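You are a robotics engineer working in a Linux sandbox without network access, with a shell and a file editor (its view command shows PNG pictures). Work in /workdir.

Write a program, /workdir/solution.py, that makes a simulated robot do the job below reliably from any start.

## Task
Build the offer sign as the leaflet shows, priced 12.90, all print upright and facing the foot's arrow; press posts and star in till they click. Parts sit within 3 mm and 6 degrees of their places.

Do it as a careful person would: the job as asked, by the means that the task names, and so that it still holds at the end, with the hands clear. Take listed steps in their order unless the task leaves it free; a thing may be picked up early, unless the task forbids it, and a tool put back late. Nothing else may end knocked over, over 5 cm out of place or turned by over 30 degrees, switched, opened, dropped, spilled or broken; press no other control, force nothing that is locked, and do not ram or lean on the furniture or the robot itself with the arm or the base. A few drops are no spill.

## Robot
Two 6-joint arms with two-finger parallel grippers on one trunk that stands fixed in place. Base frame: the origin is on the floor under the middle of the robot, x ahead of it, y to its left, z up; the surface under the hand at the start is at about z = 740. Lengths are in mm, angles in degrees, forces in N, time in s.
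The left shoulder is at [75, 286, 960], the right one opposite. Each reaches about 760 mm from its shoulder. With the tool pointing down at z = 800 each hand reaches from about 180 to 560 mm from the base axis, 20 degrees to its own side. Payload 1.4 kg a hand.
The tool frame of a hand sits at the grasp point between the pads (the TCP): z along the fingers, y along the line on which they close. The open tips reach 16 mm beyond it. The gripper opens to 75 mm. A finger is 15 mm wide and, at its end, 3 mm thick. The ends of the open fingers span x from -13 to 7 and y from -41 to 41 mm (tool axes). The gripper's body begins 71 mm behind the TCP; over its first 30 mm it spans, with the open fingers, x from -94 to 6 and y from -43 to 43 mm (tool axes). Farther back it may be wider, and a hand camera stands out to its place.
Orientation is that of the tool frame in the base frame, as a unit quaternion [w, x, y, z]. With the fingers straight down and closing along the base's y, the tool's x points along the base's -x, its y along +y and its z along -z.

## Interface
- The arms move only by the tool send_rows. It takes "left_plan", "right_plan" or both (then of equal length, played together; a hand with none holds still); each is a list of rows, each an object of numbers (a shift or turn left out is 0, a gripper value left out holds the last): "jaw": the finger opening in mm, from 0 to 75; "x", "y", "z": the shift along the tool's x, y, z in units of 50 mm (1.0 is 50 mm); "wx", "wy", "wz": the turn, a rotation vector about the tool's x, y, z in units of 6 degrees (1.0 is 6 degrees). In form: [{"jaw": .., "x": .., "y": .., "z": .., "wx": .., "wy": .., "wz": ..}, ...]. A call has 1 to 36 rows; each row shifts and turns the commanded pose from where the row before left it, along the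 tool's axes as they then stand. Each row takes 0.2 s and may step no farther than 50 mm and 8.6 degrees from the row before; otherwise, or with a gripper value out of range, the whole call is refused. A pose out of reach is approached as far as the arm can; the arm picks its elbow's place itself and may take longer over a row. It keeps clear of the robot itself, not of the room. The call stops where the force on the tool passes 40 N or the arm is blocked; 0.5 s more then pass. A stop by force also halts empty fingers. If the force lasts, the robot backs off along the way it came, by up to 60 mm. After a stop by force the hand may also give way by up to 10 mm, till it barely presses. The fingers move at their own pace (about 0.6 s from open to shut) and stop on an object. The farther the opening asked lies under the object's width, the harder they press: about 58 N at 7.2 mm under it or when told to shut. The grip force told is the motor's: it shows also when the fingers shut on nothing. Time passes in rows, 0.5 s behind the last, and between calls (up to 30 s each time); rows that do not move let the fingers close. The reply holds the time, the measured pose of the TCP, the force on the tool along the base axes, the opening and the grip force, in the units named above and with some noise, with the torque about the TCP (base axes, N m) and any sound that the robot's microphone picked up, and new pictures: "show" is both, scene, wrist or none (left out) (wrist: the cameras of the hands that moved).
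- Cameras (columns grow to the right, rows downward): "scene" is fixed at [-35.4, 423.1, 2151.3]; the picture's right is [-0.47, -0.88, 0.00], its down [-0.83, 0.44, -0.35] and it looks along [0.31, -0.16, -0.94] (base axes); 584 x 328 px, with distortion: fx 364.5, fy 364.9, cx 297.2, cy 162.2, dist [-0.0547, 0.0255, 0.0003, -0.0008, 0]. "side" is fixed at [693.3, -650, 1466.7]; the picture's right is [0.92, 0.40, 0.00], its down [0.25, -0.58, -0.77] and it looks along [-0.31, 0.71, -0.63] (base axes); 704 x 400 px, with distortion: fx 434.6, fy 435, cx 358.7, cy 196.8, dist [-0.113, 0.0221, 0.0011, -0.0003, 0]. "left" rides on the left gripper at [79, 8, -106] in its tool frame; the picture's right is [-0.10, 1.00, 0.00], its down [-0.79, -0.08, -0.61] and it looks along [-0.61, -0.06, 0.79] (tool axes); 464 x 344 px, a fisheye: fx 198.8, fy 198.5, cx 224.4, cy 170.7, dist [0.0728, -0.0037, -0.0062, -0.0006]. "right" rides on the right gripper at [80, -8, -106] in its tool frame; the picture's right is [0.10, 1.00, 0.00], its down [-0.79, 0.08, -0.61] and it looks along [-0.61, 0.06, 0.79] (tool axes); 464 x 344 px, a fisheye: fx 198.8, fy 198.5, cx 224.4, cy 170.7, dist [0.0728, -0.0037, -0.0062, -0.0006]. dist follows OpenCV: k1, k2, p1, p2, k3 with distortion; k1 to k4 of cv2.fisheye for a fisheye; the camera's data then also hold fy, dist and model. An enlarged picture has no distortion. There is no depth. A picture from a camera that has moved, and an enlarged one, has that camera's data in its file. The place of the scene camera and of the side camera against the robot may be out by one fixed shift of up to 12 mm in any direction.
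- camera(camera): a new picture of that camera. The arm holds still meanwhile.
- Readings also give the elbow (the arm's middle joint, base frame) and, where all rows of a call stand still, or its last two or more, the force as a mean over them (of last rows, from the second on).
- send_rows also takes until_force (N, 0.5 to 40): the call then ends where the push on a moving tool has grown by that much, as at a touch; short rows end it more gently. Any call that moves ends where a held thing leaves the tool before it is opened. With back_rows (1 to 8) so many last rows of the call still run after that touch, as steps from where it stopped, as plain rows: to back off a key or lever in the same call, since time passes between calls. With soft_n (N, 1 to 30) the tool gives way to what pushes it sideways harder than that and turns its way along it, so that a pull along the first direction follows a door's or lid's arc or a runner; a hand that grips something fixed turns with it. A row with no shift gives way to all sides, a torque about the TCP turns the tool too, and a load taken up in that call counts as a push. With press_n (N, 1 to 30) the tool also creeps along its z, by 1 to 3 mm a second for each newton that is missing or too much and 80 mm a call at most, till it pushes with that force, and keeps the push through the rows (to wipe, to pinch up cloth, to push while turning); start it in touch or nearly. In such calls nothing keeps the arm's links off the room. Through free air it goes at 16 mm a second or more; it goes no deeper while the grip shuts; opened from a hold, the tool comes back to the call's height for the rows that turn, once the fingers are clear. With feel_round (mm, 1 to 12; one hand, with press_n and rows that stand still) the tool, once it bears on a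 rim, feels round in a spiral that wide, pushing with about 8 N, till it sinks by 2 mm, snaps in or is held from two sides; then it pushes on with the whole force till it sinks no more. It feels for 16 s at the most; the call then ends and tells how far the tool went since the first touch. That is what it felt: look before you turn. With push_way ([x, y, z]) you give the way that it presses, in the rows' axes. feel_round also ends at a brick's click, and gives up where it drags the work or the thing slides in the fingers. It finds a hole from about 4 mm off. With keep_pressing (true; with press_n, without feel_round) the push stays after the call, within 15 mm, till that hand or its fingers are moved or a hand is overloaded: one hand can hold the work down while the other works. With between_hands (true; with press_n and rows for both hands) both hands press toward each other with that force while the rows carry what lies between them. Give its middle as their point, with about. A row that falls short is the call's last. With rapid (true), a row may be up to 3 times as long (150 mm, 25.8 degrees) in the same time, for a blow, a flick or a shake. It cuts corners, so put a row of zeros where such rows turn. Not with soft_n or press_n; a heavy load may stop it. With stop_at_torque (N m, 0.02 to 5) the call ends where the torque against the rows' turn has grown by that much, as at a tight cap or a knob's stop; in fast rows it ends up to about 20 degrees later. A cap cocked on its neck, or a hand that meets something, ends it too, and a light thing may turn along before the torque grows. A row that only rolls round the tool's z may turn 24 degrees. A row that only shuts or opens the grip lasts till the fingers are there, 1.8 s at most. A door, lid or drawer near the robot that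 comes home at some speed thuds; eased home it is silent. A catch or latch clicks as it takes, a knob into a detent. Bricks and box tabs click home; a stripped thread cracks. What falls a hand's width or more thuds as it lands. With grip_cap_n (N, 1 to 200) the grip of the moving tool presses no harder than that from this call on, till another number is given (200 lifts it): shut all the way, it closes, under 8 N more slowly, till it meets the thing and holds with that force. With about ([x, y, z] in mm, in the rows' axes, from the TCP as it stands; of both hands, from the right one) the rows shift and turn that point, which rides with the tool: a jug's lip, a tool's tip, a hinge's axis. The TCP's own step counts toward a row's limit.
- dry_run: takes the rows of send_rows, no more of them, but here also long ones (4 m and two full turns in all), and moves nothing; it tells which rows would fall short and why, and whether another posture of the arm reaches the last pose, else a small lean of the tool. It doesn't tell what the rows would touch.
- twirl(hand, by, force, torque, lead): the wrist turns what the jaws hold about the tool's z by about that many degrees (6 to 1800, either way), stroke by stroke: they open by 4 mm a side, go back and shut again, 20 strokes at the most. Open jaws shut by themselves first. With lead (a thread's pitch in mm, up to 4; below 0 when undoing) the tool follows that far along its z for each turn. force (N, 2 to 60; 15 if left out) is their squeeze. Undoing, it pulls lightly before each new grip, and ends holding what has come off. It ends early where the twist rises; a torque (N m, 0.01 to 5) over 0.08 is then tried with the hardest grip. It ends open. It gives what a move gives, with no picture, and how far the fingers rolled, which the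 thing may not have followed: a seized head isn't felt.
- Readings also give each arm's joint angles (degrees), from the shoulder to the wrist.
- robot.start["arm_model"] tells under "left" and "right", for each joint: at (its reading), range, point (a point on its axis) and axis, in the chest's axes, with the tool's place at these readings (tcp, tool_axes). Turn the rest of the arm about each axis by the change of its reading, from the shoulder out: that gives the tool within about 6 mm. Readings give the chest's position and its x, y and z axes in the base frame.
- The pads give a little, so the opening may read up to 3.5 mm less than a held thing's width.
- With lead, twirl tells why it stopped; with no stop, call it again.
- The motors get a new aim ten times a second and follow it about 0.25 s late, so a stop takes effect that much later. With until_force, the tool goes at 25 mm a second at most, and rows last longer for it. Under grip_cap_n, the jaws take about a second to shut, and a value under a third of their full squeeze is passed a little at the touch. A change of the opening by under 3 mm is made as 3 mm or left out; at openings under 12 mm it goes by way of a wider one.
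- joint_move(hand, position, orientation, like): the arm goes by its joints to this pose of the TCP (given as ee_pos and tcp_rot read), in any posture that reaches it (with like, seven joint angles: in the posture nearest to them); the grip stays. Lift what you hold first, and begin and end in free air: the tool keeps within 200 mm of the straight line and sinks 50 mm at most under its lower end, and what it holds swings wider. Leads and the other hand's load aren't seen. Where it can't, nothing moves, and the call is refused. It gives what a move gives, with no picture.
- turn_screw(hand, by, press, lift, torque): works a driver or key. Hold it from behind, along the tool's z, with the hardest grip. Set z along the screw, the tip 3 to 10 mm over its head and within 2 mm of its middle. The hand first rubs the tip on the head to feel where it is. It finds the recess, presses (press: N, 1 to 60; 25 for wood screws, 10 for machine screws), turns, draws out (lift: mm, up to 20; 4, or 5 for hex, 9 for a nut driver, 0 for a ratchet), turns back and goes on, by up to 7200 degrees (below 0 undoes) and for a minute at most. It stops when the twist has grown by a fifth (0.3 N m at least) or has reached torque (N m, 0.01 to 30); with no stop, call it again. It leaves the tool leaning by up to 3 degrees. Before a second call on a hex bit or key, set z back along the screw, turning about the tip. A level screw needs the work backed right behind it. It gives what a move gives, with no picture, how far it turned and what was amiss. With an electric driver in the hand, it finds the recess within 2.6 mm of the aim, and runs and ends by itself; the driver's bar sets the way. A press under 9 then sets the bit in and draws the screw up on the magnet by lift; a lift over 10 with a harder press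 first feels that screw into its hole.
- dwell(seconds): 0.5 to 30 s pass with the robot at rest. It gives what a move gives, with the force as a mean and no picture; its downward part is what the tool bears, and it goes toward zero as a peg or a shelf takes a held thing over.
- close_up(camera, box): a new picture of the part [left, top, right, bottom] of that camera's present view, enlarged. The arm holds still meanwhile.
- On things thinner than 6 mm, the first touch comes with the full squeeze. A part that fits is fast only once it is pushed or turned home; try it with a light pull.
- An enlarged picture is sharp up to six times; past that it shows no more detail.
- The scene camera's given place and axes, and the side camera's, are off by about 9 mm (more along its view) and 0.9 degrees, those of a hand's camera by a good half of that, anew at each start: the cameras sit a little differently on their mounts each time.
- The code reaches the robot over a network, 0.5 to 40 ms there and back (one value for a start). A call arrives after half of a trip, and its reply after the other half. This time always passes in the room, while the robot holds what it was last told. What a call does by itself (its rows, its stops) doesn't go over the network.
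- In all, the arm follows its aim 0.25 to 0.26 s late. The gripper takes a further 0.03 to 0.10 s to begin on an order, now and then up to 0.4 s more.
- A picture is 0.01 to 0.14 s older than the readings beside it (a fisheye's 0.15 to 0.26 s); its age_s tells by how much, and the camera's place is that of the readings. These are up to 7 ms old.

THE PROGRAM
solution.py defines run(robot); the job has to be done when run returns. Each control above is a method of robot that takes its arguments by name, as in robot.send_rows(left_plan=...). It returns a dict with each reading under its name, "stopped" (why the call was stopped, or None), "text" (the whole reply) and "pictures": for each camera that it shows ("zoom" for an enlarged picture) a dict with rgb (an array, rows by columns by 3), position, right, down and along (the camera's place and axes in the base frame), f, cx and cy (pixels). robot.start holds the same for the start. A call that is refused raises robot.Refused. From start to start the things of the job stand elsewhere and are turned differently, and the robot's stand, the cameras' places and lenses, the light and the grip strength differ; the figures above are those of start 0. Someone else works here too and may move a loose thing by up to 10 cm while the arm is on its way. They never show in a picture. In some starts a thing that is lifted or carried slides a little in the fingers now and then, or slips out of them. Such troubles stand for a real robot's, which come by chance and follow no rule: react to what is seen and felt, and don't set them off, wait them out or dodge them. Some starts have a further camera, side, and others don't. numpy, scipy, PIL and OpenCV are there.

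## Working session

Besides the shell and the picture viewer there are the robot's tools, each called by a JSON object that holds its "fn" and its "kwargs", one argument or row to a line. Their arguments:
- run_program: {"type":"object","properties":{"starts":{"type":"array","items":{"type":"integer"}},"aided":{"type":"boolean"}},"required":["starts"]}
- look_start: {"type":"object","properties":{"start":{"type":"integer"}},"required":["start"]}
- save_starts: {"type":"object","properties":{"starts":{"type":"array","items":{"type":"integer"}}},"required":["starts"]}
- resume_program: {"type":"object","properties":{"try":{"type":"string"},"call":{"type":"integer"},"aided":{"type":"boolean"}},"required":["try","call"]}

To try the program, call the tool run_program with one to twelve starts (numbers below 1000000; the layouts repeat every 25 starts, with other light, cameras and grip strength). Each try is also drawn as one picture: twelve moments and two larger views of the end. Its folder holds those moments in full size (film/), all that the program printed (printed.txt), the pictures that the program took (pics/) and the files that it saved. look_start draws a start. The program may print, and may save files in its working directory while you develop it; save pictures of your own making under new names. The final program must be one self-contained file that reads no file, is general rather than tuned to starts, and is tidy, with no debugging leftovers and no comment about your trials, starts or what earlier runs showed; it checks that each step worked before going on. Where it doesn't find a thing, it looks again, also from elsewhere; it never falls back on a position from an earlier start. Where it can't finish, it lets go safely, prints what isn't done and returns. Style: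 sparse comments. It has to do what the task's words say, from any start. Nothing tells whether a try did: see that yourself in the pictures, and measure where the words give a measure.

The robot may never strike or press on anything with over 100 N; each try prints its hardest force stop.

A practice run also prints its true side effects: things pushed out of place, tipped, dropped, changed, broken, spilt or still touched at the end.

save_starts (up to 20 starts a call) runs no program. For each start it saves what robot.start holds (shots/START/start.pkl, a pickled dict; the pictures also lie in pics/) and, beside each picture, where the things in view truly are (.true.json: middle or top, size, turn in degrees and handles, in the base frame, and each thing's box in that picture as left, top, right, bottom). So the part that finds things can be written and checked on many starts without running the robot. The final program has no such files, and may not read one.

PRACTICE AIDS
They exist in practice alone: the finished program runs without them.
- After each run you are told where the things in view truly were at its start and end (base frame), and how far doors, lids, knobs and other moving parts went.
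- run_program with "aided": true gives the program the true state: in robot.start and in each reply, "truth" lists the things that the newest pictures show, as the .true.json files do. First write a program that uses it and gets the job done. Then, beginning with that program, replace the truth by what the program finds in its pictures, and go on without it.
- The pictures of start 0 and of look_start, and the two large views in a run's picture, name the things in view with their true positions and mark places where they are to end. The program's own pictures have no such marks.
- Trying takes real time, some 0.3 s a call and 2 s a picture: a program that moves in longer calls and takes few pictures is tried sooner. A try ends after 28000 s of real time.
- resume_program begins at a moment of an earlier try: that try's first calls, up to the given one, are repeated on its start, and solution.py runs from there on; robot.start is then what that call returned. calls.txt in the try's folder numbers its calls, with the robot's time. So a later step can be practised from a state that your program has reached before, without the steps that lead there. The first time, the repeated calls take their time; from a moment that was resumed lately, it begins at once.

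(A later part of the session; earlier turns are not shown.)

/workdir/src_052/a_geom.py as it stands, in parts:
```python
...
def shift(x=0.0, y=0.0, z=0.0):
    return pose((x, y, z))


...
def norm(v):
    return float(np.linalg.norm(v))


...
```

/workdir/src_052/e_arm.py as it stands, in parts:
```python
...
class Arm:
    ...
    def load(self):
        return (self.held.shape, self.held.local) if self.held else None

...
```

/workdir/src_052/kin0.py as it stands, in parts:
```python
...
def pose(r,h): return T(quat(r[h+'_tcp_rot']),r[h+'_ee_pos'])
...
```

```bash
cd /workdir; ls runs/052_start15 runs/052_start15/film; python3 -c "
from PIL import Image
print(Image.open('runs/052_start15/film.png').size)"; sed -n 1,225p src/g_plan.py
```

```text
runs/052_start15:
calls.txt
film
film.png
pics
printed.txt
solution.py

runs/052_start15/film:
00_0s.png
01_38s.png
02_78s.png
03_103s.png
04_178s.png
05_274s.png
06_388s.png
07_535s.png
08_742s.png
09_872s.png
10_1024s.png
11_1175s.png
(1280, 1000)
# ---------------------------------------------------------------- how to take each part and bring it to its seat

PAD = np.array([-1.0, 0, 8])
SPARE = 18
CLICK_FORCE = 23


def grips(xs, zs, pitches, yaws=(0, 180)):
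    """Hand poses, in a part's axes, that bring the middle of the pads to these places."""
    return many(lambda x, z, pitch, yaw: tool((x, 0, z), yaw, pitch) @ shift(*-PAD), xs, zs, pitches, yaws)


def edge_grips(xs, z):
    """Those that close on a part's top and bottom."""
    return shift(z=z) @ turn(x=90) @ grips(xs, [0], ACROSS + 90)


def width_in(grip, size):
    return float(np.round(np.abs(grip[:3, 1]) @ size))


def slant(G):
    """How far the fingers point from straight down."""
    return np.arccos(np.clip(-G[..., 2, 2], -1, 1)) / DEG


def turns(shape, *vectors):
    return [turn(*v, about=shape.boxes[0][0]) for v in ((0, 0, 0), *vectors)]


class Kind(NamedTuple):
    grips: np.ndarray  # those that it can be put in with
    spare: np.ndarray  # others, for a part that has fallen
    turns: list  # that leave its outline much the same
    size: tuple  # between the pads, along each axis
    end: tuple  # half sizes of the end that enters
    lean: tuple  # how far one corner of that end is dipped to lead the way, along x and y
    aside: tuple  # how far from the walls that corner is set down
    rolls: tuple  # how far askew the fingers may take it, if it stands out of reach otherwise
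    weight: float
    clicks: bool = False
    jams: bool = False  # whether it slides down the posts' grooves


ROLLS, YAWS, FLIPS = (0, -3, 3, -6, 6, -9, 9, -13, 13), (0, 90, 180, 270), 180 * np.eye(3)
ACROSS, BELOW = np.r_[-120:-59:15, 60:121:15], (150, 180, 210)
POST_KIND = Kind(
    grips([0], (70, 95, 120, 145, 172), (0, 15, 30, 45, 58, 70, 82), YAWS),
    grips([0], (45, 70, 95, 120, 145), np.r_[-135:-44:15, 90:136:15], YAWS),
    turns(POST, FLIPS[0], (0, 0, 90), (127.279, 127.279, 0)), (24, 18, 0), (12, 9), (6, 8), (4, 4), (0,), 1.6, True)
SLAT_KIND = Kind(
    grips((-60, -50, -40, -20, 0, 20, 40, 50, 60), [32], range(-40, 41, 10)),
    np.r_[edge_grips((-60, 0, 60), 21), grips((-60, 0, 60), [10], BELOW), grips((-88, 88), [21], ACROSS)],
    turns(NAME, *FLIPS), (0, 5, 42), (99.5, 0), (2.5, 0), (2.5, 0), ROLLS, 0.5, jams=True)
CASSETTE_KIND = SLAT_KIND._replace(
    grips=np.r_[grips(range(-10, 31, 5), [14], range(-15, 16, 5), [180]), grips(range(-30, 11, 5), [14], range(-15, 16, 5), [0])],
    spare=np.r_[edge_grips(POCKETS, 11), grips((-45, 45), [10], BELOW)], turns=turns(CASSETTE, FLIPS[2]), size=(0, 18, 22), weight=0.9)
TILE_KIND = Kind(
    grips((-7, 0, 7), [58.5], (-35, -25, -12, 0, 12, 20, 25, 32)),
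    np.r_[grips([0], (10, 32, 54), ACROSS, (90, 270)), grips([0], [5.5], BELOW), grips((-11, 11), (12, 52), ACROSS)],
    turns(TILE, *FLIPS), (38, 5, 0), (19, 2.5), (3, 12), (2.6, 2.6), ROLLS, 0.1)
RAIL_KIND = Kind(
    grips((-30, 0, 30), [12.5], range(-30, 31, 10)),
    np.r_[edge_grips((-70, -35, 0, 35, 70), 9), grips((-60, 0, 60), [6], BELOW), grips((-60, 60), [12.5], (-30, 0, 30))],
    turns(RAIL, (90, 0, 0), FLIPS[0], (-90, 0, 0)), (0, 22, 18), (0, 0), (0, 0), (0, 0), range(-28, 29, 4), 1.0)
STAR_KIND = Kind(
    grips([0], (52, 64), range(-60, 61, 10)),
    np.r_[grips([0], [7], ACROSS, (90, 270)), grips([0], [8], BELOW), grips((-20, 20), [STAR_MIDDLE], ACROSS)],
    turns(STAR), (30, 5, 0), (15, 2.5), (5, 12), (4, 2.6), ROLLS, 0.2, True)


def pinches(shape, grip):
    """Whether the ends of the pads still lie on a part."""
    P = apply(grip, [(x, 0, z) for x in (-6, -1, 4) for z in (13.2, 8)])
    boxes = [(middle, half + 15 * np.abs(grip[:3, 1])) for middle, half in shape.boxes if half.max() > 10]
    return box_gap(P, np.eye(4), boxes).min() < 0


def leaned(kind, corner, height, aside=1.0, lean=1.0):
    """A part's pose over the mouth that it enters, with the leading corner at this height."""
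    (x, y), (along, across) = corner * kind.aside * aside, corner * kind.lean * lean
    return shift(-x, -y, height) @ turn(-across, along, about=np.r_[corner * kind.end, 0])


def ease(degrees):
    """The worth of being this far from the joints' limits."""
    return np.where(degrees < -1, -np.inf, np.minimum(degrees, 14) / 2 - 1.5 * np.maximum(4 - degrees, 0))


def leeway(gap):
    """The worth of a gap round the hand."""
    return np.where(gap < 1, -np.inf, np.minimum(gap, 10) / 2 - np.maximum(4 - gap, 0))


def backed(G, distance, along_fingers):
    return G @ shift(z=-distance) if along_fingers else shift(z=distance) @ G


def clear_of(thing, G, least, along_fingers):
    """The hand backed from G till the thing is no longer between its fingers."""
    poses = np.array([backed(G, distance, along_fingers) for distance in range(least, 130, 10)])
    return poses[np.argmax(np.r_[hand_gaps(poses[:-1], 0, [thing]) > 8, True])]


def hidden(M, kind, G, things):
    """The share of a part's end that these things hide from the camera of the hand at G."""
    eye = apply(G, (80, 0, -106))
    d = apply(M, [(x * kind.end[0], y, z) for x in (-0.8, 0, 0.8) for y in (-4, 4) for z in (8, 20)]) - eye
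    length = np.linalg.norm(d, axis=1)
    return np.mean(cast(eye, d / length[:, None], things)[0] < length - 12)


class Way(NamedTuple):
    merit: float
    arm: Arm
    index: int  # of the grip
    take: np.ndarray  # the hand in the part's axes as it takes it
    grip: np.ndarray  # and as it holds it
    seat: np.ndarray  # the part in the foot's axes
    corner: np.ndarray
    short: float  # how far over the seat the hand has to stop


class Step:
    """One part's place in the sign, and every way in which a hand can put it there."""

    def __init__(self, part, kind, seats, mouth, built, mark=None):
        self.part, self.kind, self.depth, self.built, self.mark = part, kind, mouth - seats[0][2, 3], built, mark
        self.sideways, self.way, self.entered, self.done = kind is POST_KIND, None, False, False
        self.rise, self.push, self.misses, self.pressed = 36 if self.sideways else 28, 0.3, 0, 0
        corners = np.array(list(itertools.product(*[(-1.0, 1.0) if lean else (0.0,) for lean in kind.lean])))
        self.lane = [(0, 40 if kind.clicks else 25)]
        if kind is TILE_KIND:  # it comes down clear of its neighbour, and leads with the corner by the ear or the decimal point
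            x = seats[0][0, 3]
            corners = corners[corners[:, 0] == np.sign(x) * np.sign(abs(x) - 45)]
            self.lane = [(-np.sign(x) * 6, height) for height in (62, 24)]
        alone = [Frame('part', flat(0, 0, 0, TABLE + 300), part.shape)]
        heights = np.r_[0:60:3, 60:self.depth:10]
        self.rows, self.keys, self.values = [], [], []
        for index, grip in enumerate(kind.grips):
            width = width_in(grip, kind.size)
            own = hand_gaps(alone[0].pose @ grip, width + 12, alone, 12.5)
            for seat in seats if own >= 2 else ():
                S = flat(0, 0, 0) @ seat
                others = [f for f in built if f.shape is not part.shape or norm((f.pose - S)[:3, 3]) > 1]
                lowered = many(lambda z: S @ shift(z=z) @ grip, heights[heights <= self.depth])
                down = np.minimum(hand_gaps(lowered, width + 12, others), hand_gaps(lowered, width, others))
                first = np.flatnonzero(np.r_[True, down < min(down[-1], 4)])[-1]
                if down[-1] < 1 or heights[first] > (54 if self.depth > 100 else 0):
                    continue
                for corner in corners:
                    keys = np.array([S @ shift(x, 0, self.depth) @ leaned(kind, corner, z) @ grip for x, z in (self.lane[0], (0, -3))]
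                                    + [S @ shift(z=heights[first]) @ grip])
                    gap = min(hand_gaps(keys, width, others).min(), down[first:].min(), own + 2)
                    self.rows.append((index, seat, corner, heights[first]))
                    self.keys.append(shift(z=-TABLE) @ keys)
                    self.values.append(leeway(gap) - (heights[first] / 19) ** 2 - 8 * hidden(keys[1] @ inv(grip), kind, keys[1], others))
        self.keys, self.allowed = np.array(self.keys), np.ones(len(self.rows), bool)
        self.indices, self.seats = (np.array([row[k] for row in self.rows]) for k in (0, 1))
        pads, pitches = spread(kind.grips, PAD[None])[:, 0], slant(kind.grips)
        self.values = self.values - (0.03 * pitches + 0.03 * np.abs(pads[:, 0]) + 0.03 * pads[:, 2])[self.indices]

    def corner(self):
        """The part's corner that leads the way."""
        return np.r_[self.way.corner * self.kind.end, 0]

    def takes(self, cell, arm, things):
        """For each grip, how well this arm can take the part where it stands, and the hand's pose for it."""
        kind, here, worth = self.kind, self.part.pose, np.full(len(self.kind.grips), -np.inf)
        if self.part.parent in cell.hands():
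            worth[self.way.index:self.way.index + 1] = 12 if arm.held is self.part else -np.inf
            return worth, kind.grips
        rolls = np.array([0] if self.entered else kind.rolls)
        takes = np.array([[turn(x=roll, about=apply(grip, PAD)) @ grip for roll in rolls] for grip in kind.grips])
        G = here @ takes
        q = arm.posture(np.stack([G, backed(G, self.rise, self.sideways), shift(z=self.rise) @ G], axis=2))
        merit = ease(room(q).min(-1) + 3) - (0.15 * abs(rolls) if kind is RAIL_KIND else 0.5 * abs(rolls) + 0.05 * rolls ** 2)
        best = merit.argmax(1)
        for k in np.unique(self.indices):
            for r in np.argsort(-merit[k])[:5]:
                if merit[k, r] + 5 > worth[k]:
                    gap = cell.clearance(arm, q[k, r], width_in(kind.grips[k], kind.size) + SPARE, things=things, alone=True).min()
                    if merit[k, r] + leeway(gap) > worth[k]:
                        worth[k], best[k] = merit[k, r] + leeway(gap), r
        return worth, takes[np.arange(len(best)), best]

    def merits(self, arm, taking, feet):
        """For each pose of the foot, the merit of each row."""
        static = self.values + taking[self.indices]
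        merits, rows = np.full((len(feet), len(static)), -np.inf), np.flatnonzero(np.isfinite(static) & self.allowed)
        for k in range(0, len(feet) if len(rows) else 0, 100):
            q = arm.posture(feet[k:k + 100, None, None] @ self.keys[rows][:, 2 * self.entered::2])
            merits[k:k + 100, rows] = static[rows] + ease(room(q).min(-1))
            if self.kind.clicks:
                lack = np.maximum(CLICK_FORCE - arm.strength(q[:, :, -1], (feet[k:k + 100, None] @ self.seats[rows])[..., :3, 3]), 0)
                merits[k:k + 100, rows] -= lack ** 2 if self.entered else np.minimum(lack, 2)
        return merits

    def best(self, cell, foot, offers, things, crowded=False):
        """The best way that is also clear of these things, given each arm's takes; or None.

        crowded: the takes have yet to be checked against the sign."""
        best = None
        into_sign = flat(0, 0, 0) @ inv(foot)
        for arm, (taking, takes) in offers.items():
            taking, k = taking.copy(), np.flatnonzero(np.isfinite(taking))
            if crowded and len(k) and norm((self.part.pose - foot)[:2, 3]) < 450:
                P, r = arm.balls(arm.posture(self.part.pose @ takes[k]), 40)
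                taking[k] += leeway(gaps(apply(into_sign, P), r, self.built, 30, 0) / 2.5) - 5
            merits = self.merits(arm, taking, foot[None])[0]
            for k in np.argsort(-merits)[:40]:
                if merits[k] + 5 > (best.merit if best else -np.inf):
                    index, seat, corner, short = self.rows[k]
                    q = arm.posture(foot @ self.keys[k][2 * self.entered:])
                    P, r = arm.balls(q)
                    links = gaps(apply(into_sign, P[:, r > 35]), r[r > 35], self.built)
                    merit = merits[k] + leeway(min(cell.clearance(arm, q, 30, things=things, alone=True).min() / 2.5, links.min()))
                    if self.entered and self.kind.clicks:
                        merit -= 20 * (arm.stand_gap(q + arm.strain(-20 * EZ, (foot @ seat)[:3, 3], q=q))[0] < -5)
                    if merit > (best.merit if best else -np.inf):
                        best = Way(merit, arm, index, takes[index], self.kind.grips[index], seat, corner, short)
        return best


class Relay:
```

View /workdir/runs/052_start15/film.png

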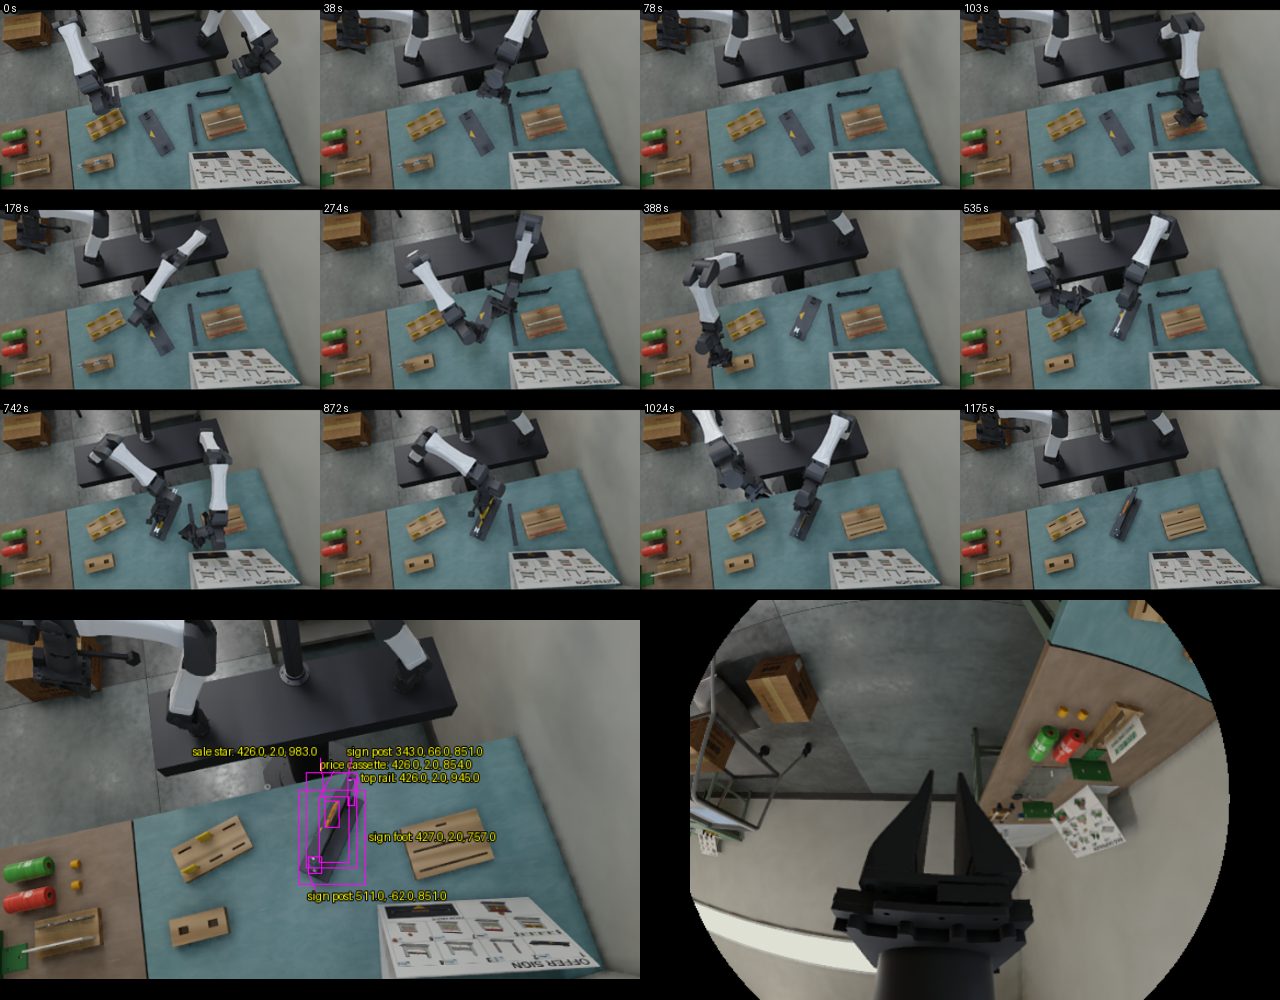

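View /workdir/runs/052_start16/film.png

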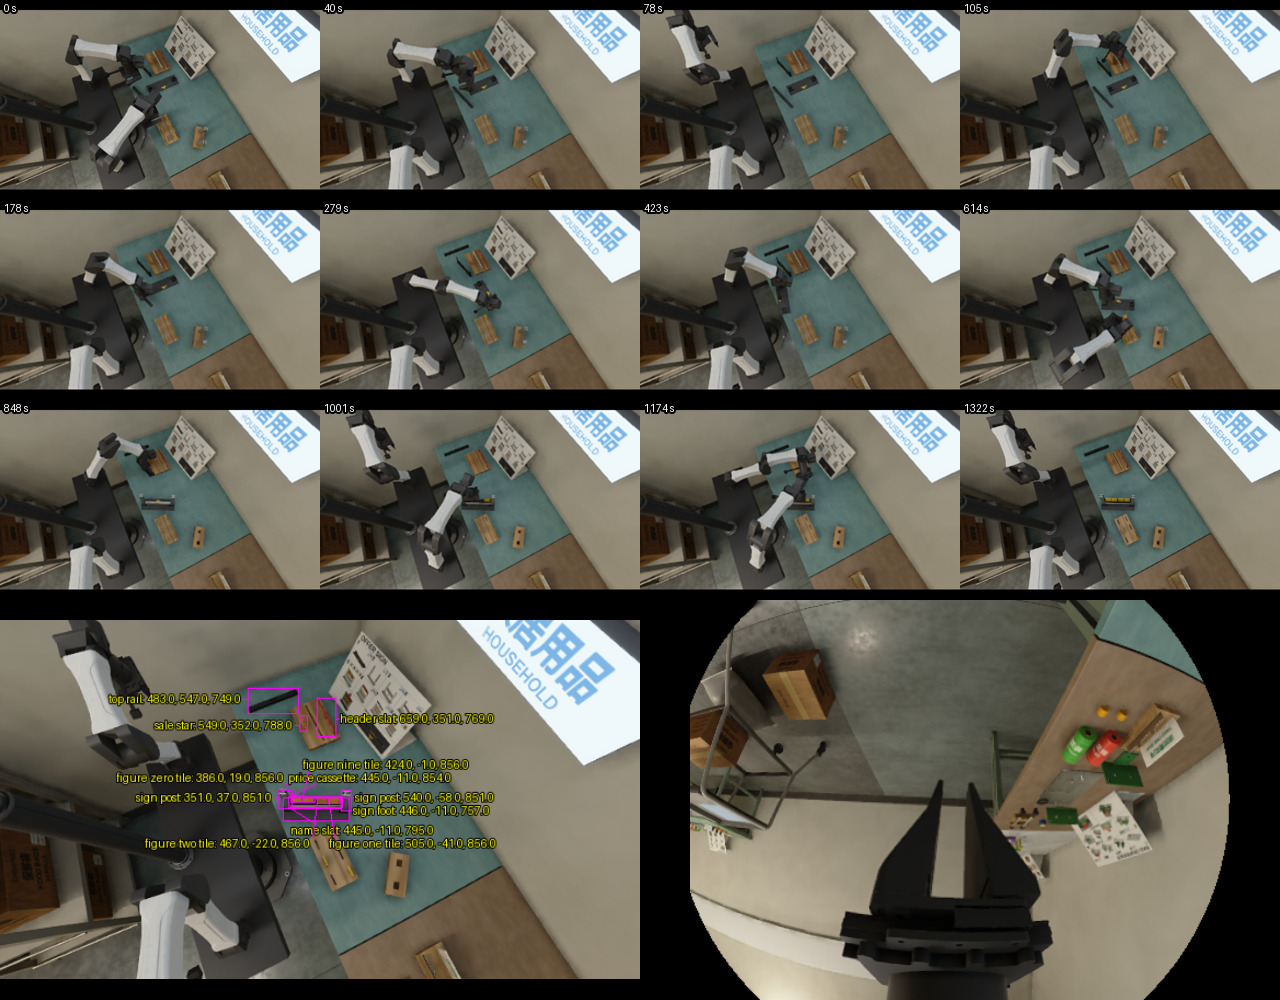

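```bash
cd /workdir && ls runs/052_start15/pics | grep png | tail -30 | tr '\n' ' '; python3 mont.py v/m.png 4 0.8 $(ls runs/052_start15/pics/*.png | tail -24 | awk 'NR%2==0'); cat src/e_arm.py | sed -n 1,150p
```

```text
583_zoom.png 584_zoom.png 587_zoom.png 588_zoom.png 596_zoom.png 597_zoom.png 604_zoom.png 605_zoom.png 610_zoom.png 612_zoom.png 619_zoom.png 624_zoom.png 625_zoom.png 633_zoom.png 634_zoom.png 641_zoom.png 642_zoom.png 647_zoom.png 649_zoom.png 657_zoom.png 663_zoom.png 664_zoom.png 668_zoom.png 669_zoom.png 682_zoom.png 683_zoom.png 688_zoom.png 690_zoom.png 707_zoom.png 708_zoom.png # ---------------------------------------------------------------- the arms

LINKS = [((0, 0, 0), 2), ((20, 0, 0), 1), ((0, 0, 264), 1), ((-60, 0, 245), 1), ((0, 0, 74), 0), ((0, 0, 0), 2)]
GRASP_POINT = shift(44, 0, 166.5)
LOW, HIGH = np.array([-100, -70, 27, -85, -84, -115]), np.array([100, 110, 160, 85, 84, 115])
STIFFNESS = np.array([80, 80, 80, 10, 10, 10]) * DEG
FRICTION = np.array([0.3, 0.75, 0.45, 0.5, 0.5, 0.35])
GIVE = np.array([0.08, 0.09, 0.05, 0.06, 0.06, 0.06])  # the share of a joint's strain that the motor does not read
JOINT_DOUBT = (0.5, 1.0, 1.0, 2.5, 1.6, 3.0)
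PLAY = np.array([1.0, 1.0, 1.0, 0.3, 0.3, 0.25])


def spin(axis, angles):
    M = np.tile(np.eye(4), np.shape(angles) + (1, 1))
    i, j = (axis + 1) % 3, (axis + 2) % 3
    M[..., i, i] = M[..., j, j] = np.cos(angles * DEG)
    M[..., j, i], M[..., i, j] = np.sin(angles * DEG), -np.sin(angles * DEG)
    return M


def forward(base, q):
    """The poses of the six links and of the tool, for one posture or many."""
    poses = [base]
    for k, (offset, axis) in enumerate(LINKS):
        poses.append(poses[-1] @ shift(*offset) @ spin(axis, q[..., k]))
    return poses[1:] + [poses[-1] @ GRASP_POINT]


def inverse(base, G):
    """The posture for one tool pose or many; out of reach, the elbow comes out below its range."""
    W = inv(base) @ G @ inv(GRASP_POINT)
    heading = np.arctan2(W[..., 1, 3], W[..., 0, 3]) / DEG
    W = spin(2, -heading) @ W
    lean = np.arctan2(W[..., 0, 2], W[..., 2, 2]) % (2 * np.pi)
    out, up = W[..., 0, 3] - 20 - 74 * np.sin(lean), W[..., 2, 3] - 74 * np.cos(lean)
    upper, lower = 264, np.hypot(60, 245)
    bend = np.arccos(np.clip((out ** 2 + up ** 2 - upper ** 2 - lower ** 2) / (2 * upper * lower), -1, 1))
    shoulder = np.arctan2(out, up) - np.arctan2(lower * np.sin(bend), upper + lower * np.cos(bend))
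    elbow = bend + np.arctan2(60, 245)
    wrist = lean - shoulder - elbow, -np.arcsin(W[..., 1, 2]), np.arctan2(W[..., 1, 0], W[..., 1, 1])
    return np.stack([heading * DEG, shoulder, elbow, *wrist], axis=-1) / DEG


def sag(q):
    """How far the joints give under the arm's weight beyond what the motors read."""
    a = q * DEG
    lean = a[..., 1:4].sum(-1)
    return np.stack([0 * lean, 0.65 * np.sin(a[..., 1]), 0 * lean, 0.85 * np.sin(lean),
                     0.3 * np.sin(a[..., 4]) * np.cos(lean), 0 * lean], axis=-1)


def room(q):
    """Degrees left to the nearest joint limit."""
    return np.minimum(q - LOW, HIGH - q).min(-1)


def beads(a, b, radius, gap=None):
    count = int(np.ceil(norm(np.subtract(b, a)) / (gap or radius))) + 1
    return np.c_[np.linspace(a, b, count), np.full(count, radius)]


@functools.lru_cache(64)
def hand_beads(opening):
    """Balls that fill the hand, in the tool's axes."""
    rows = [(14, -8, 1.8), (8, -12, 2.2), (1, -17, 2.8), (-7, -24, 3.5), (-16, -32, 5), (-27, -44, 7.5), (-40, -66, 10.5), (-54, -92, 13)]
    balls = [beads((-44, 0, -105), (-44, 0, -165), 31), beads((-82, 0, -100), (-82, 0, -115), 17),
             beads((0, 0, -118), (75, 0, -118), 9, 14), [(88, 4, -118, 19), (88, -4, -118, 19)]]
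    for side in (1, -1):
        for z, back, r in rows:
            y = side * (opening / 2 + r + np.clip(-z / 9 - 1, 0, 3))
            balls.append(beads((5.5 - r, y, z), (back + r, y, z), r, max(1.5 * r, 5.5)))
        for y in np.linspace(6, max(opening / 2 + 10, 28), 3):
            balls.append(beads((-9, side * y, -77), (-79, side * y, -77), 17, 24))
    return np.concatenate(balls)


SHOULDER = beads((0, 0, 0), (0, 0, 90), 48)
LINK_BEADS = {1: beads((0, 0, 130), (0, 0, 264), 44), 2: beads((-45, 0, 20), (-60, 0, 245), 42),
              3: np.array([(0, 0, 30, 45), (-45, 0, 45, 36), (-50, 0, 74, 38)], float)}


@functools.cache
def part_beads(shape):
    balls = []
    for middle, half in shape.boxes:
        r = min(half.min(), 12)
        axes = [np.linspace(r - h, h - r, int(np.ceil((h - r) / 7)) + 1) for h in half]
        balls += [(*(middle + p), r) for p in itertools.product(*axes)]
    return np.array(balls)


def read_pose(reply, side):
    w, x, y, z = reply[side + '_tcp_rot']
    return pose(reply[side + '_ee_pos'], Rotation.from_quat([x, y, z, w]).as_matrix())


def camera_pose(picture):
    axes = np.array([picture['right'], picture['down'], picture['along']], float).T
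    return pose(picture['position'], Rotation.from_matrix(axes).as_matrix())


class Arm:
    """One arm: its readings, the chain of frames that tells where the hand truly is, and its motion."""

    def __init__(self, cell, side):
        self.cell, self.side, self.held, self.weight = cell, side, None, 0.0
        self.mirror = np.array([1, 1, 1, 1, 1, 1] if side == 'left' else [-1, 1, 1, 1, -1, -1])
        start, belief = cell.robot.start, cell.belief
        chest = pose(start['chest position'], np.array(start['chest axes'], float).T)
        self.base = chest @ shift(*start['arm_model'][side]['point'][0][:2])
        self.root, self.joints = Frame('root', self.base), []
        belief.loosen(self.root, (11, 5, 5, 0, 0, 0))
        for (offset, axis), doubt in zip(LINKS, JOINT_DOUBT):
            self.joints.append(Frame('joint', shift(*offset), parent=([self.root] + self.joints)[-1]))
            belief.loosen(self.joints[-1], np.eye(6)[3 + axis] * doubt)
        self.hand = Frame('hand', GRASP_POINT, PALM, self.joints[-1])
        self.fingers = [Frame('finger', np.eye(4), shape, self.hand) for shape in FINGERS]
        self.body = [self.hand, *self.fingers] + [Frame('limb', np.eye(4), *limb) for limb in zip(LIMBS, self.joints[1:])]
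        self.aim = read_pose(start, side)
        self.lens = start['pictures'][side]
        self.camera = Frame(side, inv(self.aim) @ camera_pose(self.lens), parent=self.hand)
        belief.loosen(self.camera, (4, 4, 4, 0.4, 0.4, 0.4))
        self.q, self.angles, self.bias, self.lost = np.zeros(6), np.zeros(6), np.zeros(6), True
        self.read(start)

    def read(self, reply):
        self.reading, self.opening = read_pose(reply, self.side), reply[self.side + '_gripper_width']
        self.force = np.array(reply[self.side + '_ft_force'])  # dev
        q = inverse(self.base, self.reading)
        travel = max(np.abs(q - self.q).max() - 0.25, 0)
        self.q = q
        angles = q + sag(q) - (0 if self.lost else GIVE * (self.lead() - self.bias))
        for joint, (_, axis), change in zip(self.joints, LINKS, angles - self.angles):
            joint.local = joint.local @ spin(axis, change)
        self.angles = angles
        keep = np.exp(-travel / 20)
        self.hand.local = blend(GRASP_POINT, self.hand.local, keep)
        self.cell.belief.loosen(self.hand, PLAY * np.sqrt(1 - keep ** 2), keep)
        for finger, side in zip(self.fingers, (1, -1)):
            finger.local = shift(y=side * self.opening / 2)

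    def offsets(self):
        return np.array([rotvec(joint.local[:3, :3] @ spin(axis, -angle)[:3, :3])[axis]
                         for joint, (_, axis), angle in zip(self.joints, LINKS, self.q + sag(self.q))])

    def links(self, q):
        poses = forward(self.root.local, q + sag(q) + self.offsets())
        return poses[:6] + [poses[5] @ self.hand.local]

    def posture(self, G):
```

View /workdir/v/m.png

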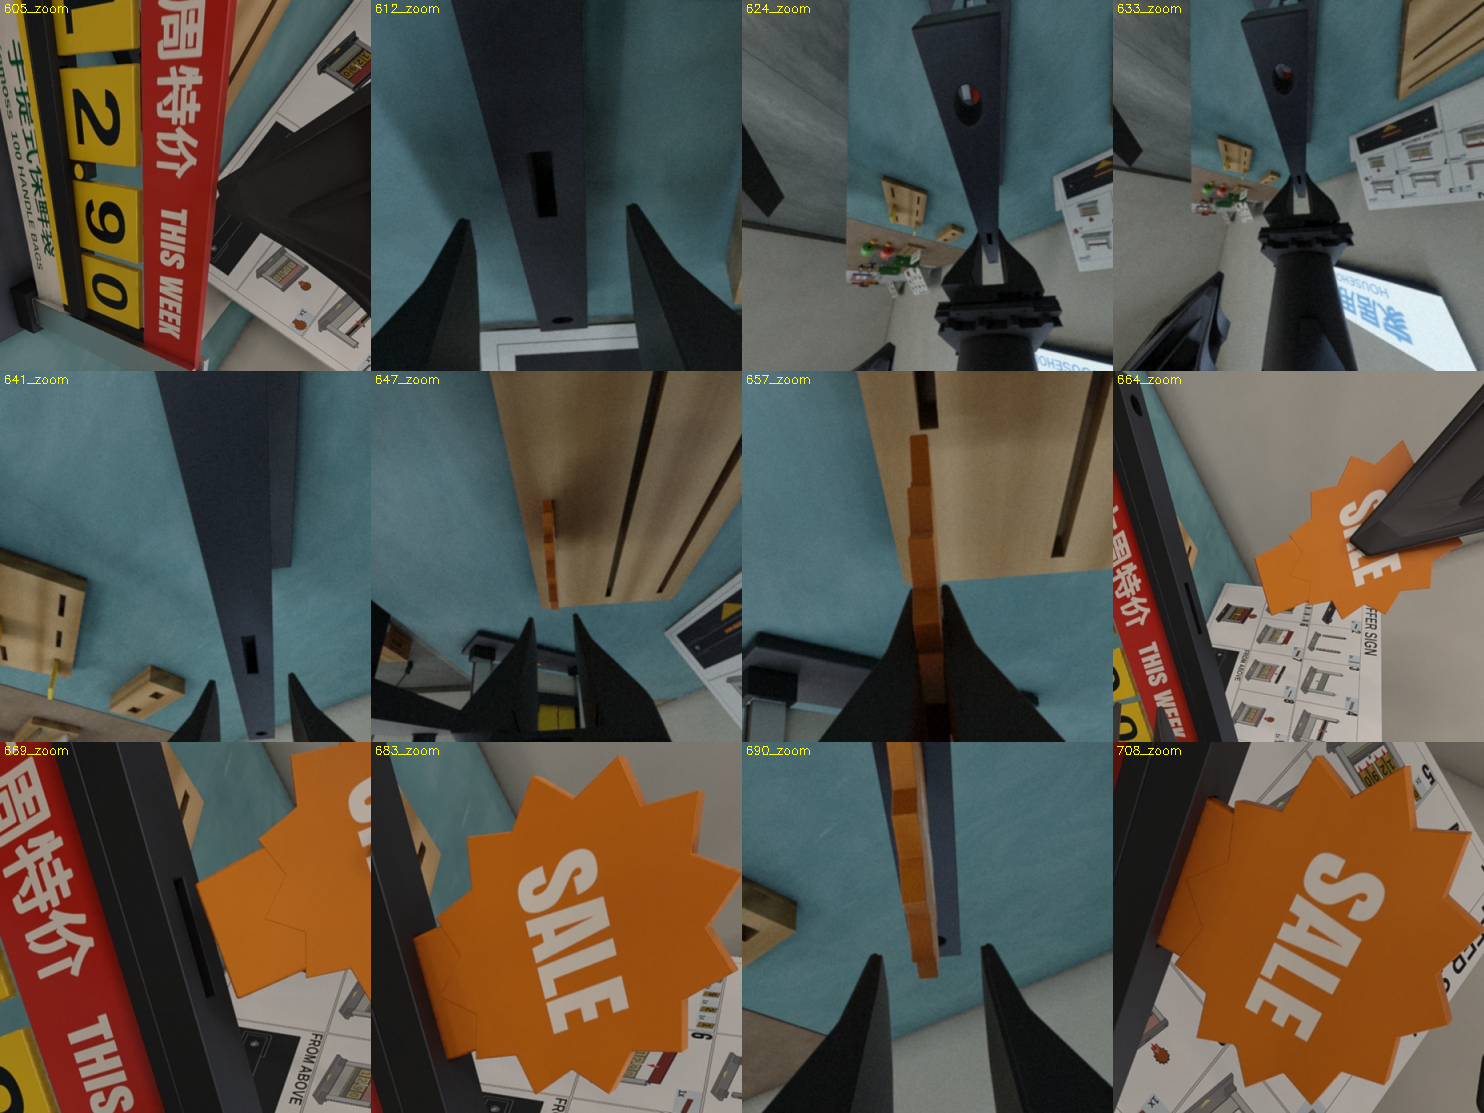

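{"fn": "save_starts", "kwargs": {
  "starts": [13,14,15,16,17,18,19,20,21,22,23,24]
}}

```text
shots/13: start.pkl, pics/000_scene.true.json, pics/000_right.true.json, pics/000_left.true.json, pics/000_side.true.json
shots/14: start.pkl, pics/000_scene.true.json, pics/000_right.true.json, pics/000_left.true.json, pics/000_side.true.json
shots/15: start.pkl, pics/000_scene.true.json, pics/000_right.true.json, pics/000_left.true.json, pics/000_side.true.json
shots/16: start.pkl, pics/000_scene.true.json, pics/000_right.true.json, pics/000_left.true.json, pics/000_side.true.json
shots/17: start.pkl, pics/000_scene.true.json, pics/000_right.true.json, pics/000_left.true.json, pics/000_side.true.json
shots/18: start.pkl, pics/000_scene.true.json, pics/000_right.true.json, pics/000_left.true.json, pics/000_side.true.json
shots/19: start.pkl, pics/000_scene.true.json, pics/000_right.true.json, pics/000_left.true.json, pics/000_side.true.json
shots/20: start.pkl, pics/000_scene.true.json, pics/000_right.true.json, pics/000_left.true.json, pics/000_side.true.json
shots/21: start.pkl, pics/000_scene.true.json, pics/000_right.true.json, pics/000_left.true.json, pics/000_side.true.json
shots/22: start.pkl, pics/000_scene.true.json, pics/000_right.true.json, pics/000_left.true.json, pics/000_side.true.json
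shots/23: start.pkl, pics/000_scene.true.json, pics/000_right.true.json, pics/000_left.true.json, pics/000_side.true.json
shots/24: start.pkl, pics/000_scene.true.json, pics/000_right.true.json, pics/000_left.true.json, pics/000_side.true.json
```

```bash
cd /workdir && cat > t22.py <<'E'
from dev import *
import json
for s in range(25):
    S=pickle.load(open(f'shots/{s}/start.pkl','rb')); T={}
    for f in glob.glob(f'shots/{s}/pics/*.true.json'):
        d=json.load(open(f)); d=d if isinstance(d,list) else d.get('things',d)
        for t in d: T[(t['name'],tuple(t['centre']))]=t
    chest=pose(S['chest position'],np.array(S['chest axes'],float).T)
    B={k:chest@shift(*S['arm_model'][k]['point'][0][:2]) for k in ('left','right')}
    out=[]
    for (n,c),t in T.items():
        if n in('header slat','slat block','sign post','leaflet') or 'leaflet' in n:
            d=min(norm(np.array(c[:2])-b[:2,3]) for b in B.values()); out.append('%s %.0f'%(n[:6],d)+(' %s %s'%(c[:2],t.get('turn_deg',t.get('turn'))) if s==16 else ''))
    print(s,B['left'][:3,3].round(),sorted(out))
E
python3 t22.py; sed -n 150,264p src/e_arm.py
```

```text
0 [ 60. 300. 960.] ['header 446', 'sign p 461', 'sign p 504']
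1 [ 60. 300. 960.] ['header 523', 'sign p 644', 'sign p 697', 'slat b 468']
2 [ 60. 300. 960.] ['header 511', 'sign p 609', 'sign p 616']
3 [ 60. 300. 960.] ['header 559', 'sign p 677', 'sign p 692']
4 [ 60. 300. 960.] ['header 482', 'sign p 561', 'sign p 602']
5 [ 60. 300. 960.] ['header 475', 'sign p 611', 'sign p 637', 'slat b 420']
6 [ 60. 300. 960.] ['header 550', 'sign p 607', 'sign p 642', 'slat b 495']
7 [ 60. 300. 960.] ['header 543', 'sign p 562', 'sign p 565']
8 [ 60. 300. 960.] ['header 457', 'sign p 509', 'sign p 510']
9 [ 60. 300. 960.] ['header 491', 'sign p 665', 'sign p 695', 'slat b 437']
10 [ 60. 300. 960.] ['header 383', 'sign p 564', 'sign p 582', 'slat b 328']
11 [ 60. 300. 960.] ['header 454', 'sign p 563', 'sign p 567', 'slat b 400']
12 [ 60. 300. 960.] ['header 490', 'sign p 499', 'sign p 547', 'slat b 436']
13 [ 60. 300. 960.] ['header 540', 'sign p 634', 'sign p 646', 'slat b 485']
14 [ 60. 300. 960.] ['header 455', 'sign p 440', 'sign p 446']
15 [ 60. 300. 960.] ['header 521', 'sign p 537', 'sign p 554', 'slat b 466']
16 [ 60. 300. 960.] ['header 603 (661.0, 351.0) None', 'sign p 531 (582.0, -397.0) None', 'sign p 571 (630.0, -333.0) None', 'slat b 548 (606.0, 352.0) None']
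17 [ 60. 300. 960.] ['header 504', 'sign p 501', 'sign p 520', 'slat b 449']
18 [ 60. 300. 960.] ['header 492', 'sign p 623', 'sign p 667', 'slat b 438']
19 [ 60. 300. 960.] ['header 491', 'sign p 610', 'sign p 627']
20 [ 60. 300. 960.] ['header 406', 'sign p 517', 'sign p 521']
21 [ 60. 300. 960.] ['header 487', 'sign p 572', 'sign p 624']
22 [ 60. 300. 960.] ['header 468', 'sign p 553', 'sign p 578', 'slat b 413']
23 [ 60. 300. 960.] ['header 478', 'sign p 485', 'sign p 528']
24 [ 60. 300. 960.] ['header 470', 'sign p 449', 'sign p 474']
    def posture(self, G):
        """The readings at which the hand truly lies at G."""
        q = inverse(self.root.local, G @ inv(self.hand.local) @ GRASP_POINT) - self.offsets()
        return q - sag(q)

    def balls(self, q, opening=None, load=None, shoulder=False):
        """Middles and radii of balls that fill the arm, and a load (shape, pose in the hand), in each posture."""
        groups = {**LINK_BEADS, 6: hand_beads(self.opening if opening is None else opening)}
        if shoulder:
            groups[1] = np.r_[SHOULDER, groups[1]]
        if load:
            balls = part_beads(load[0])
            groups[6] = np.r_[groups[6], np.c_[apply(load[1], balls[:, :3]), balls[:, 3]]]
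        links = self.links(np.atleast_2d(q))
        middles = [spread(links[k], balls) for k, balls in groups.items()]
        return np.concatenate(middles, axis=1).astype(np.float32), np.concatenate([b[:, 3] for b in groups.values()])

    def load(self):
        return (self.held.shape, self.held.local) if self.held else None

    def lead(self):
        return inverse(self.base, self.aim) - self.q

    def strain(self, force, point, torque=(0, 0, 0), q=None):
        """How far the aim must lead each joint for the hand to exert a force at a point."""
        links = self.links(self.q if q is None else q)
        return np.stack([(M[..., :3, axis] * (cross(point - M[..., :3, 3], np.asarray(force, float)) / 1000 + torque)).sum(-1)
                         for M, (_, axis) in zip(links, LINKS)], axis=-1) / STIFFNESS

    def hang(self, q):
        """How far the aim must lead for the arm and its load to rest in a posture."""
        if not self.weight:
            return self.bias
        middle = spread(self.links(q)[-1] @ self.held.local, self.held.shape.boxes[0][0][None])[..., 0, :]
        return self.bias + self.strain(self.weight * EZ, middle, q=q)

    def at_rest(self):
        return forward(self.base, np.clip(self.q + self.hang(self.q), LOW - 2, HIGH + 2))[-1]

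    def resync(self):
        """Rows go on from the commanded pose; a joint move to where the hand is makes that pose known."""
        self.aim = self.at_rest()
        x, y, z, w = Rotation.from_matrix(self.aim[:3, :3]).as_quat()
        try:
            self.cell.call('joint_move', hand=self.side, position=self.aim[:3, 3].tolist(), orientation=[w, x, y, z])
        except self.cell.robot.Refused:
            self.aim = self.reading
        self.lost = False

    def send(self, aims, jaw=None):
        """Plays joint aims, one to a row; the jaws move once the hand is under way."""
        if self.lost:
            self.resync()
        rows, units = [], np.array([50, 50, 50, 6, 6, 6])
        for goal in forward(self.base, np.clip(aims, LOW - [0, 0, 2.5, 2.5, 2.5, 2.5], HIGH + 2.5))[-1]:
            d = delta(self.aim, goal)
            for left in range(int(max(norm(d[:3]) / 48, norm(d[3:]) / 8.3)) + 1, 0, -1):
                d = np.round(delta(self.aim, goal) / left / units, 3)
                rows.append(dict(zip(('x', 'y', 'z', 'wx', 'wy', 'wz'), d.tolist())))
                self.aim = self.aim @ nudge(d * units)
        if jaw is not None:
            rows[(len(rows) - 1) // 3]['jaw'] = float(jaw)
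        for k in range(0, len(rows), 36):
            reply = self.cell.call('send_rows', **{self.side + '_plan': rows[k:k + 36]})
            short = max(map(float, re.findall(r'short by ([\d.]+) mm', reply['text'])), default=0)
            self.lost = bool(reply['stopped']) or short > 0
            if self.lost:
                self.aim = self.at_rest()
            if reply['stopped'] or short > 15 or self.lost and k + 36 < len(rows) or 'the other arm' in reply['text']:
                raise Trouble(f"the {self.side} arm was stopped: {reply['stopped'] or 'out of reach'}")

    def hold(self, rows=1, jaw=None):
        self.send([self.q + self.lead()] * rows, jaw)

    def play(self, points, strains=0, rest=1, jaw=None):
        """Goes through joint readings, one to a row; the aim leads by the joints' friction and by these strains."""
        leads = [np.clip(self.lead() - self.hang(self.q), -FRICTION, FRICTION)]
        for change in np.diff(points, axis=0, prepend=[self.q]):
            leads.append(np.clip(leads[-1] + 3 * change, -FRICTION, FRICTION))
        aims = list(points + self.hang(points) + leads[1:] + strains)
        self.send(aims + aims[-1:] * rest, jaw)
        return leads[-1]

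    def follow(self, path, speed=32.0, rest=1, jaw=None, free=True):
        """Goes through joint readings, easing in and out; in free air it learns how far the joints hang."""
        Q = np.vstack([self.q, path])
        Q = np.concatenate([np.linspace(a, b, 2 + int(np.abs(b - a).max()))[k > 0:] for k, (a, b) in enumerate(zip(Q, Q[1:]))])
        tips = forward(self.base, Q)[-1][:, :3, 3]
        lengths = np.maximum(np.linalg.norm(np.diff(tips, axis=0), axis=1), 5 * np.abs(np.diff(Q, axis=0)).max(1))
        way = np.r_[0, np.cumsum(lengths + 1e-6)]
        count = int(way[-1] / speed + np.sqrt(way[-1] / 12)) + 1
        pace = np.minimum(np.minimum(np.arange(count) + 1, count - np.arange(count)), 4)
        points = np.stack([np.interp(np.cumsum(pace) / pace.sum() * way[-1], way, Q[:, k]) for k in range(6)], axis=1)
        lead = self.play(points, 0, rest, jaw)
        moved = free * (np.abs(lead) > 0.99 * FRICTION) & (np.abs(Q[-1] - Q[0]) > 1.5)
        self.bias = np.clip(self.bias + np.clip(0.5 * (Q[-1] - self.q), -1, 1) * moved, -4, 4)

    def bear(self, strain, rows=3, rest=1):
        """Brings the aim's lead to this strain, from where the joints now stand."""
        aims = list(np.linspace(self.q + self.lead(), self.q + self.hang(self.q) + strain, rows + 1)[1:])
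        self.send(aims + aims[-1:] * rest)

    def strength(self, q, point):
        """The push down on a point beyond which the aim's lead is taken for a blocked arm."""
        strain = self.strain(-15 * EZ, point, q=q)
        here, there = forward(self.base, np.array([q, q + strain]))[-1][..., :3, 3]
        return 15 * np.minimum(12.4 / np.abs(strain).max(-1), 105 / np.linalg.norm(there - here, axis=-1))

    def stand_gap(self, aims):
        """The robot keeps even its aims clear of its stand."""
        return gaps(*self.balls(aims), [STAND], floor=0)

    def relax(self):
        self.bear(0, 2 + int(np.abs(self.lead()).max() / 4))
        self.bear(0, 1)
```

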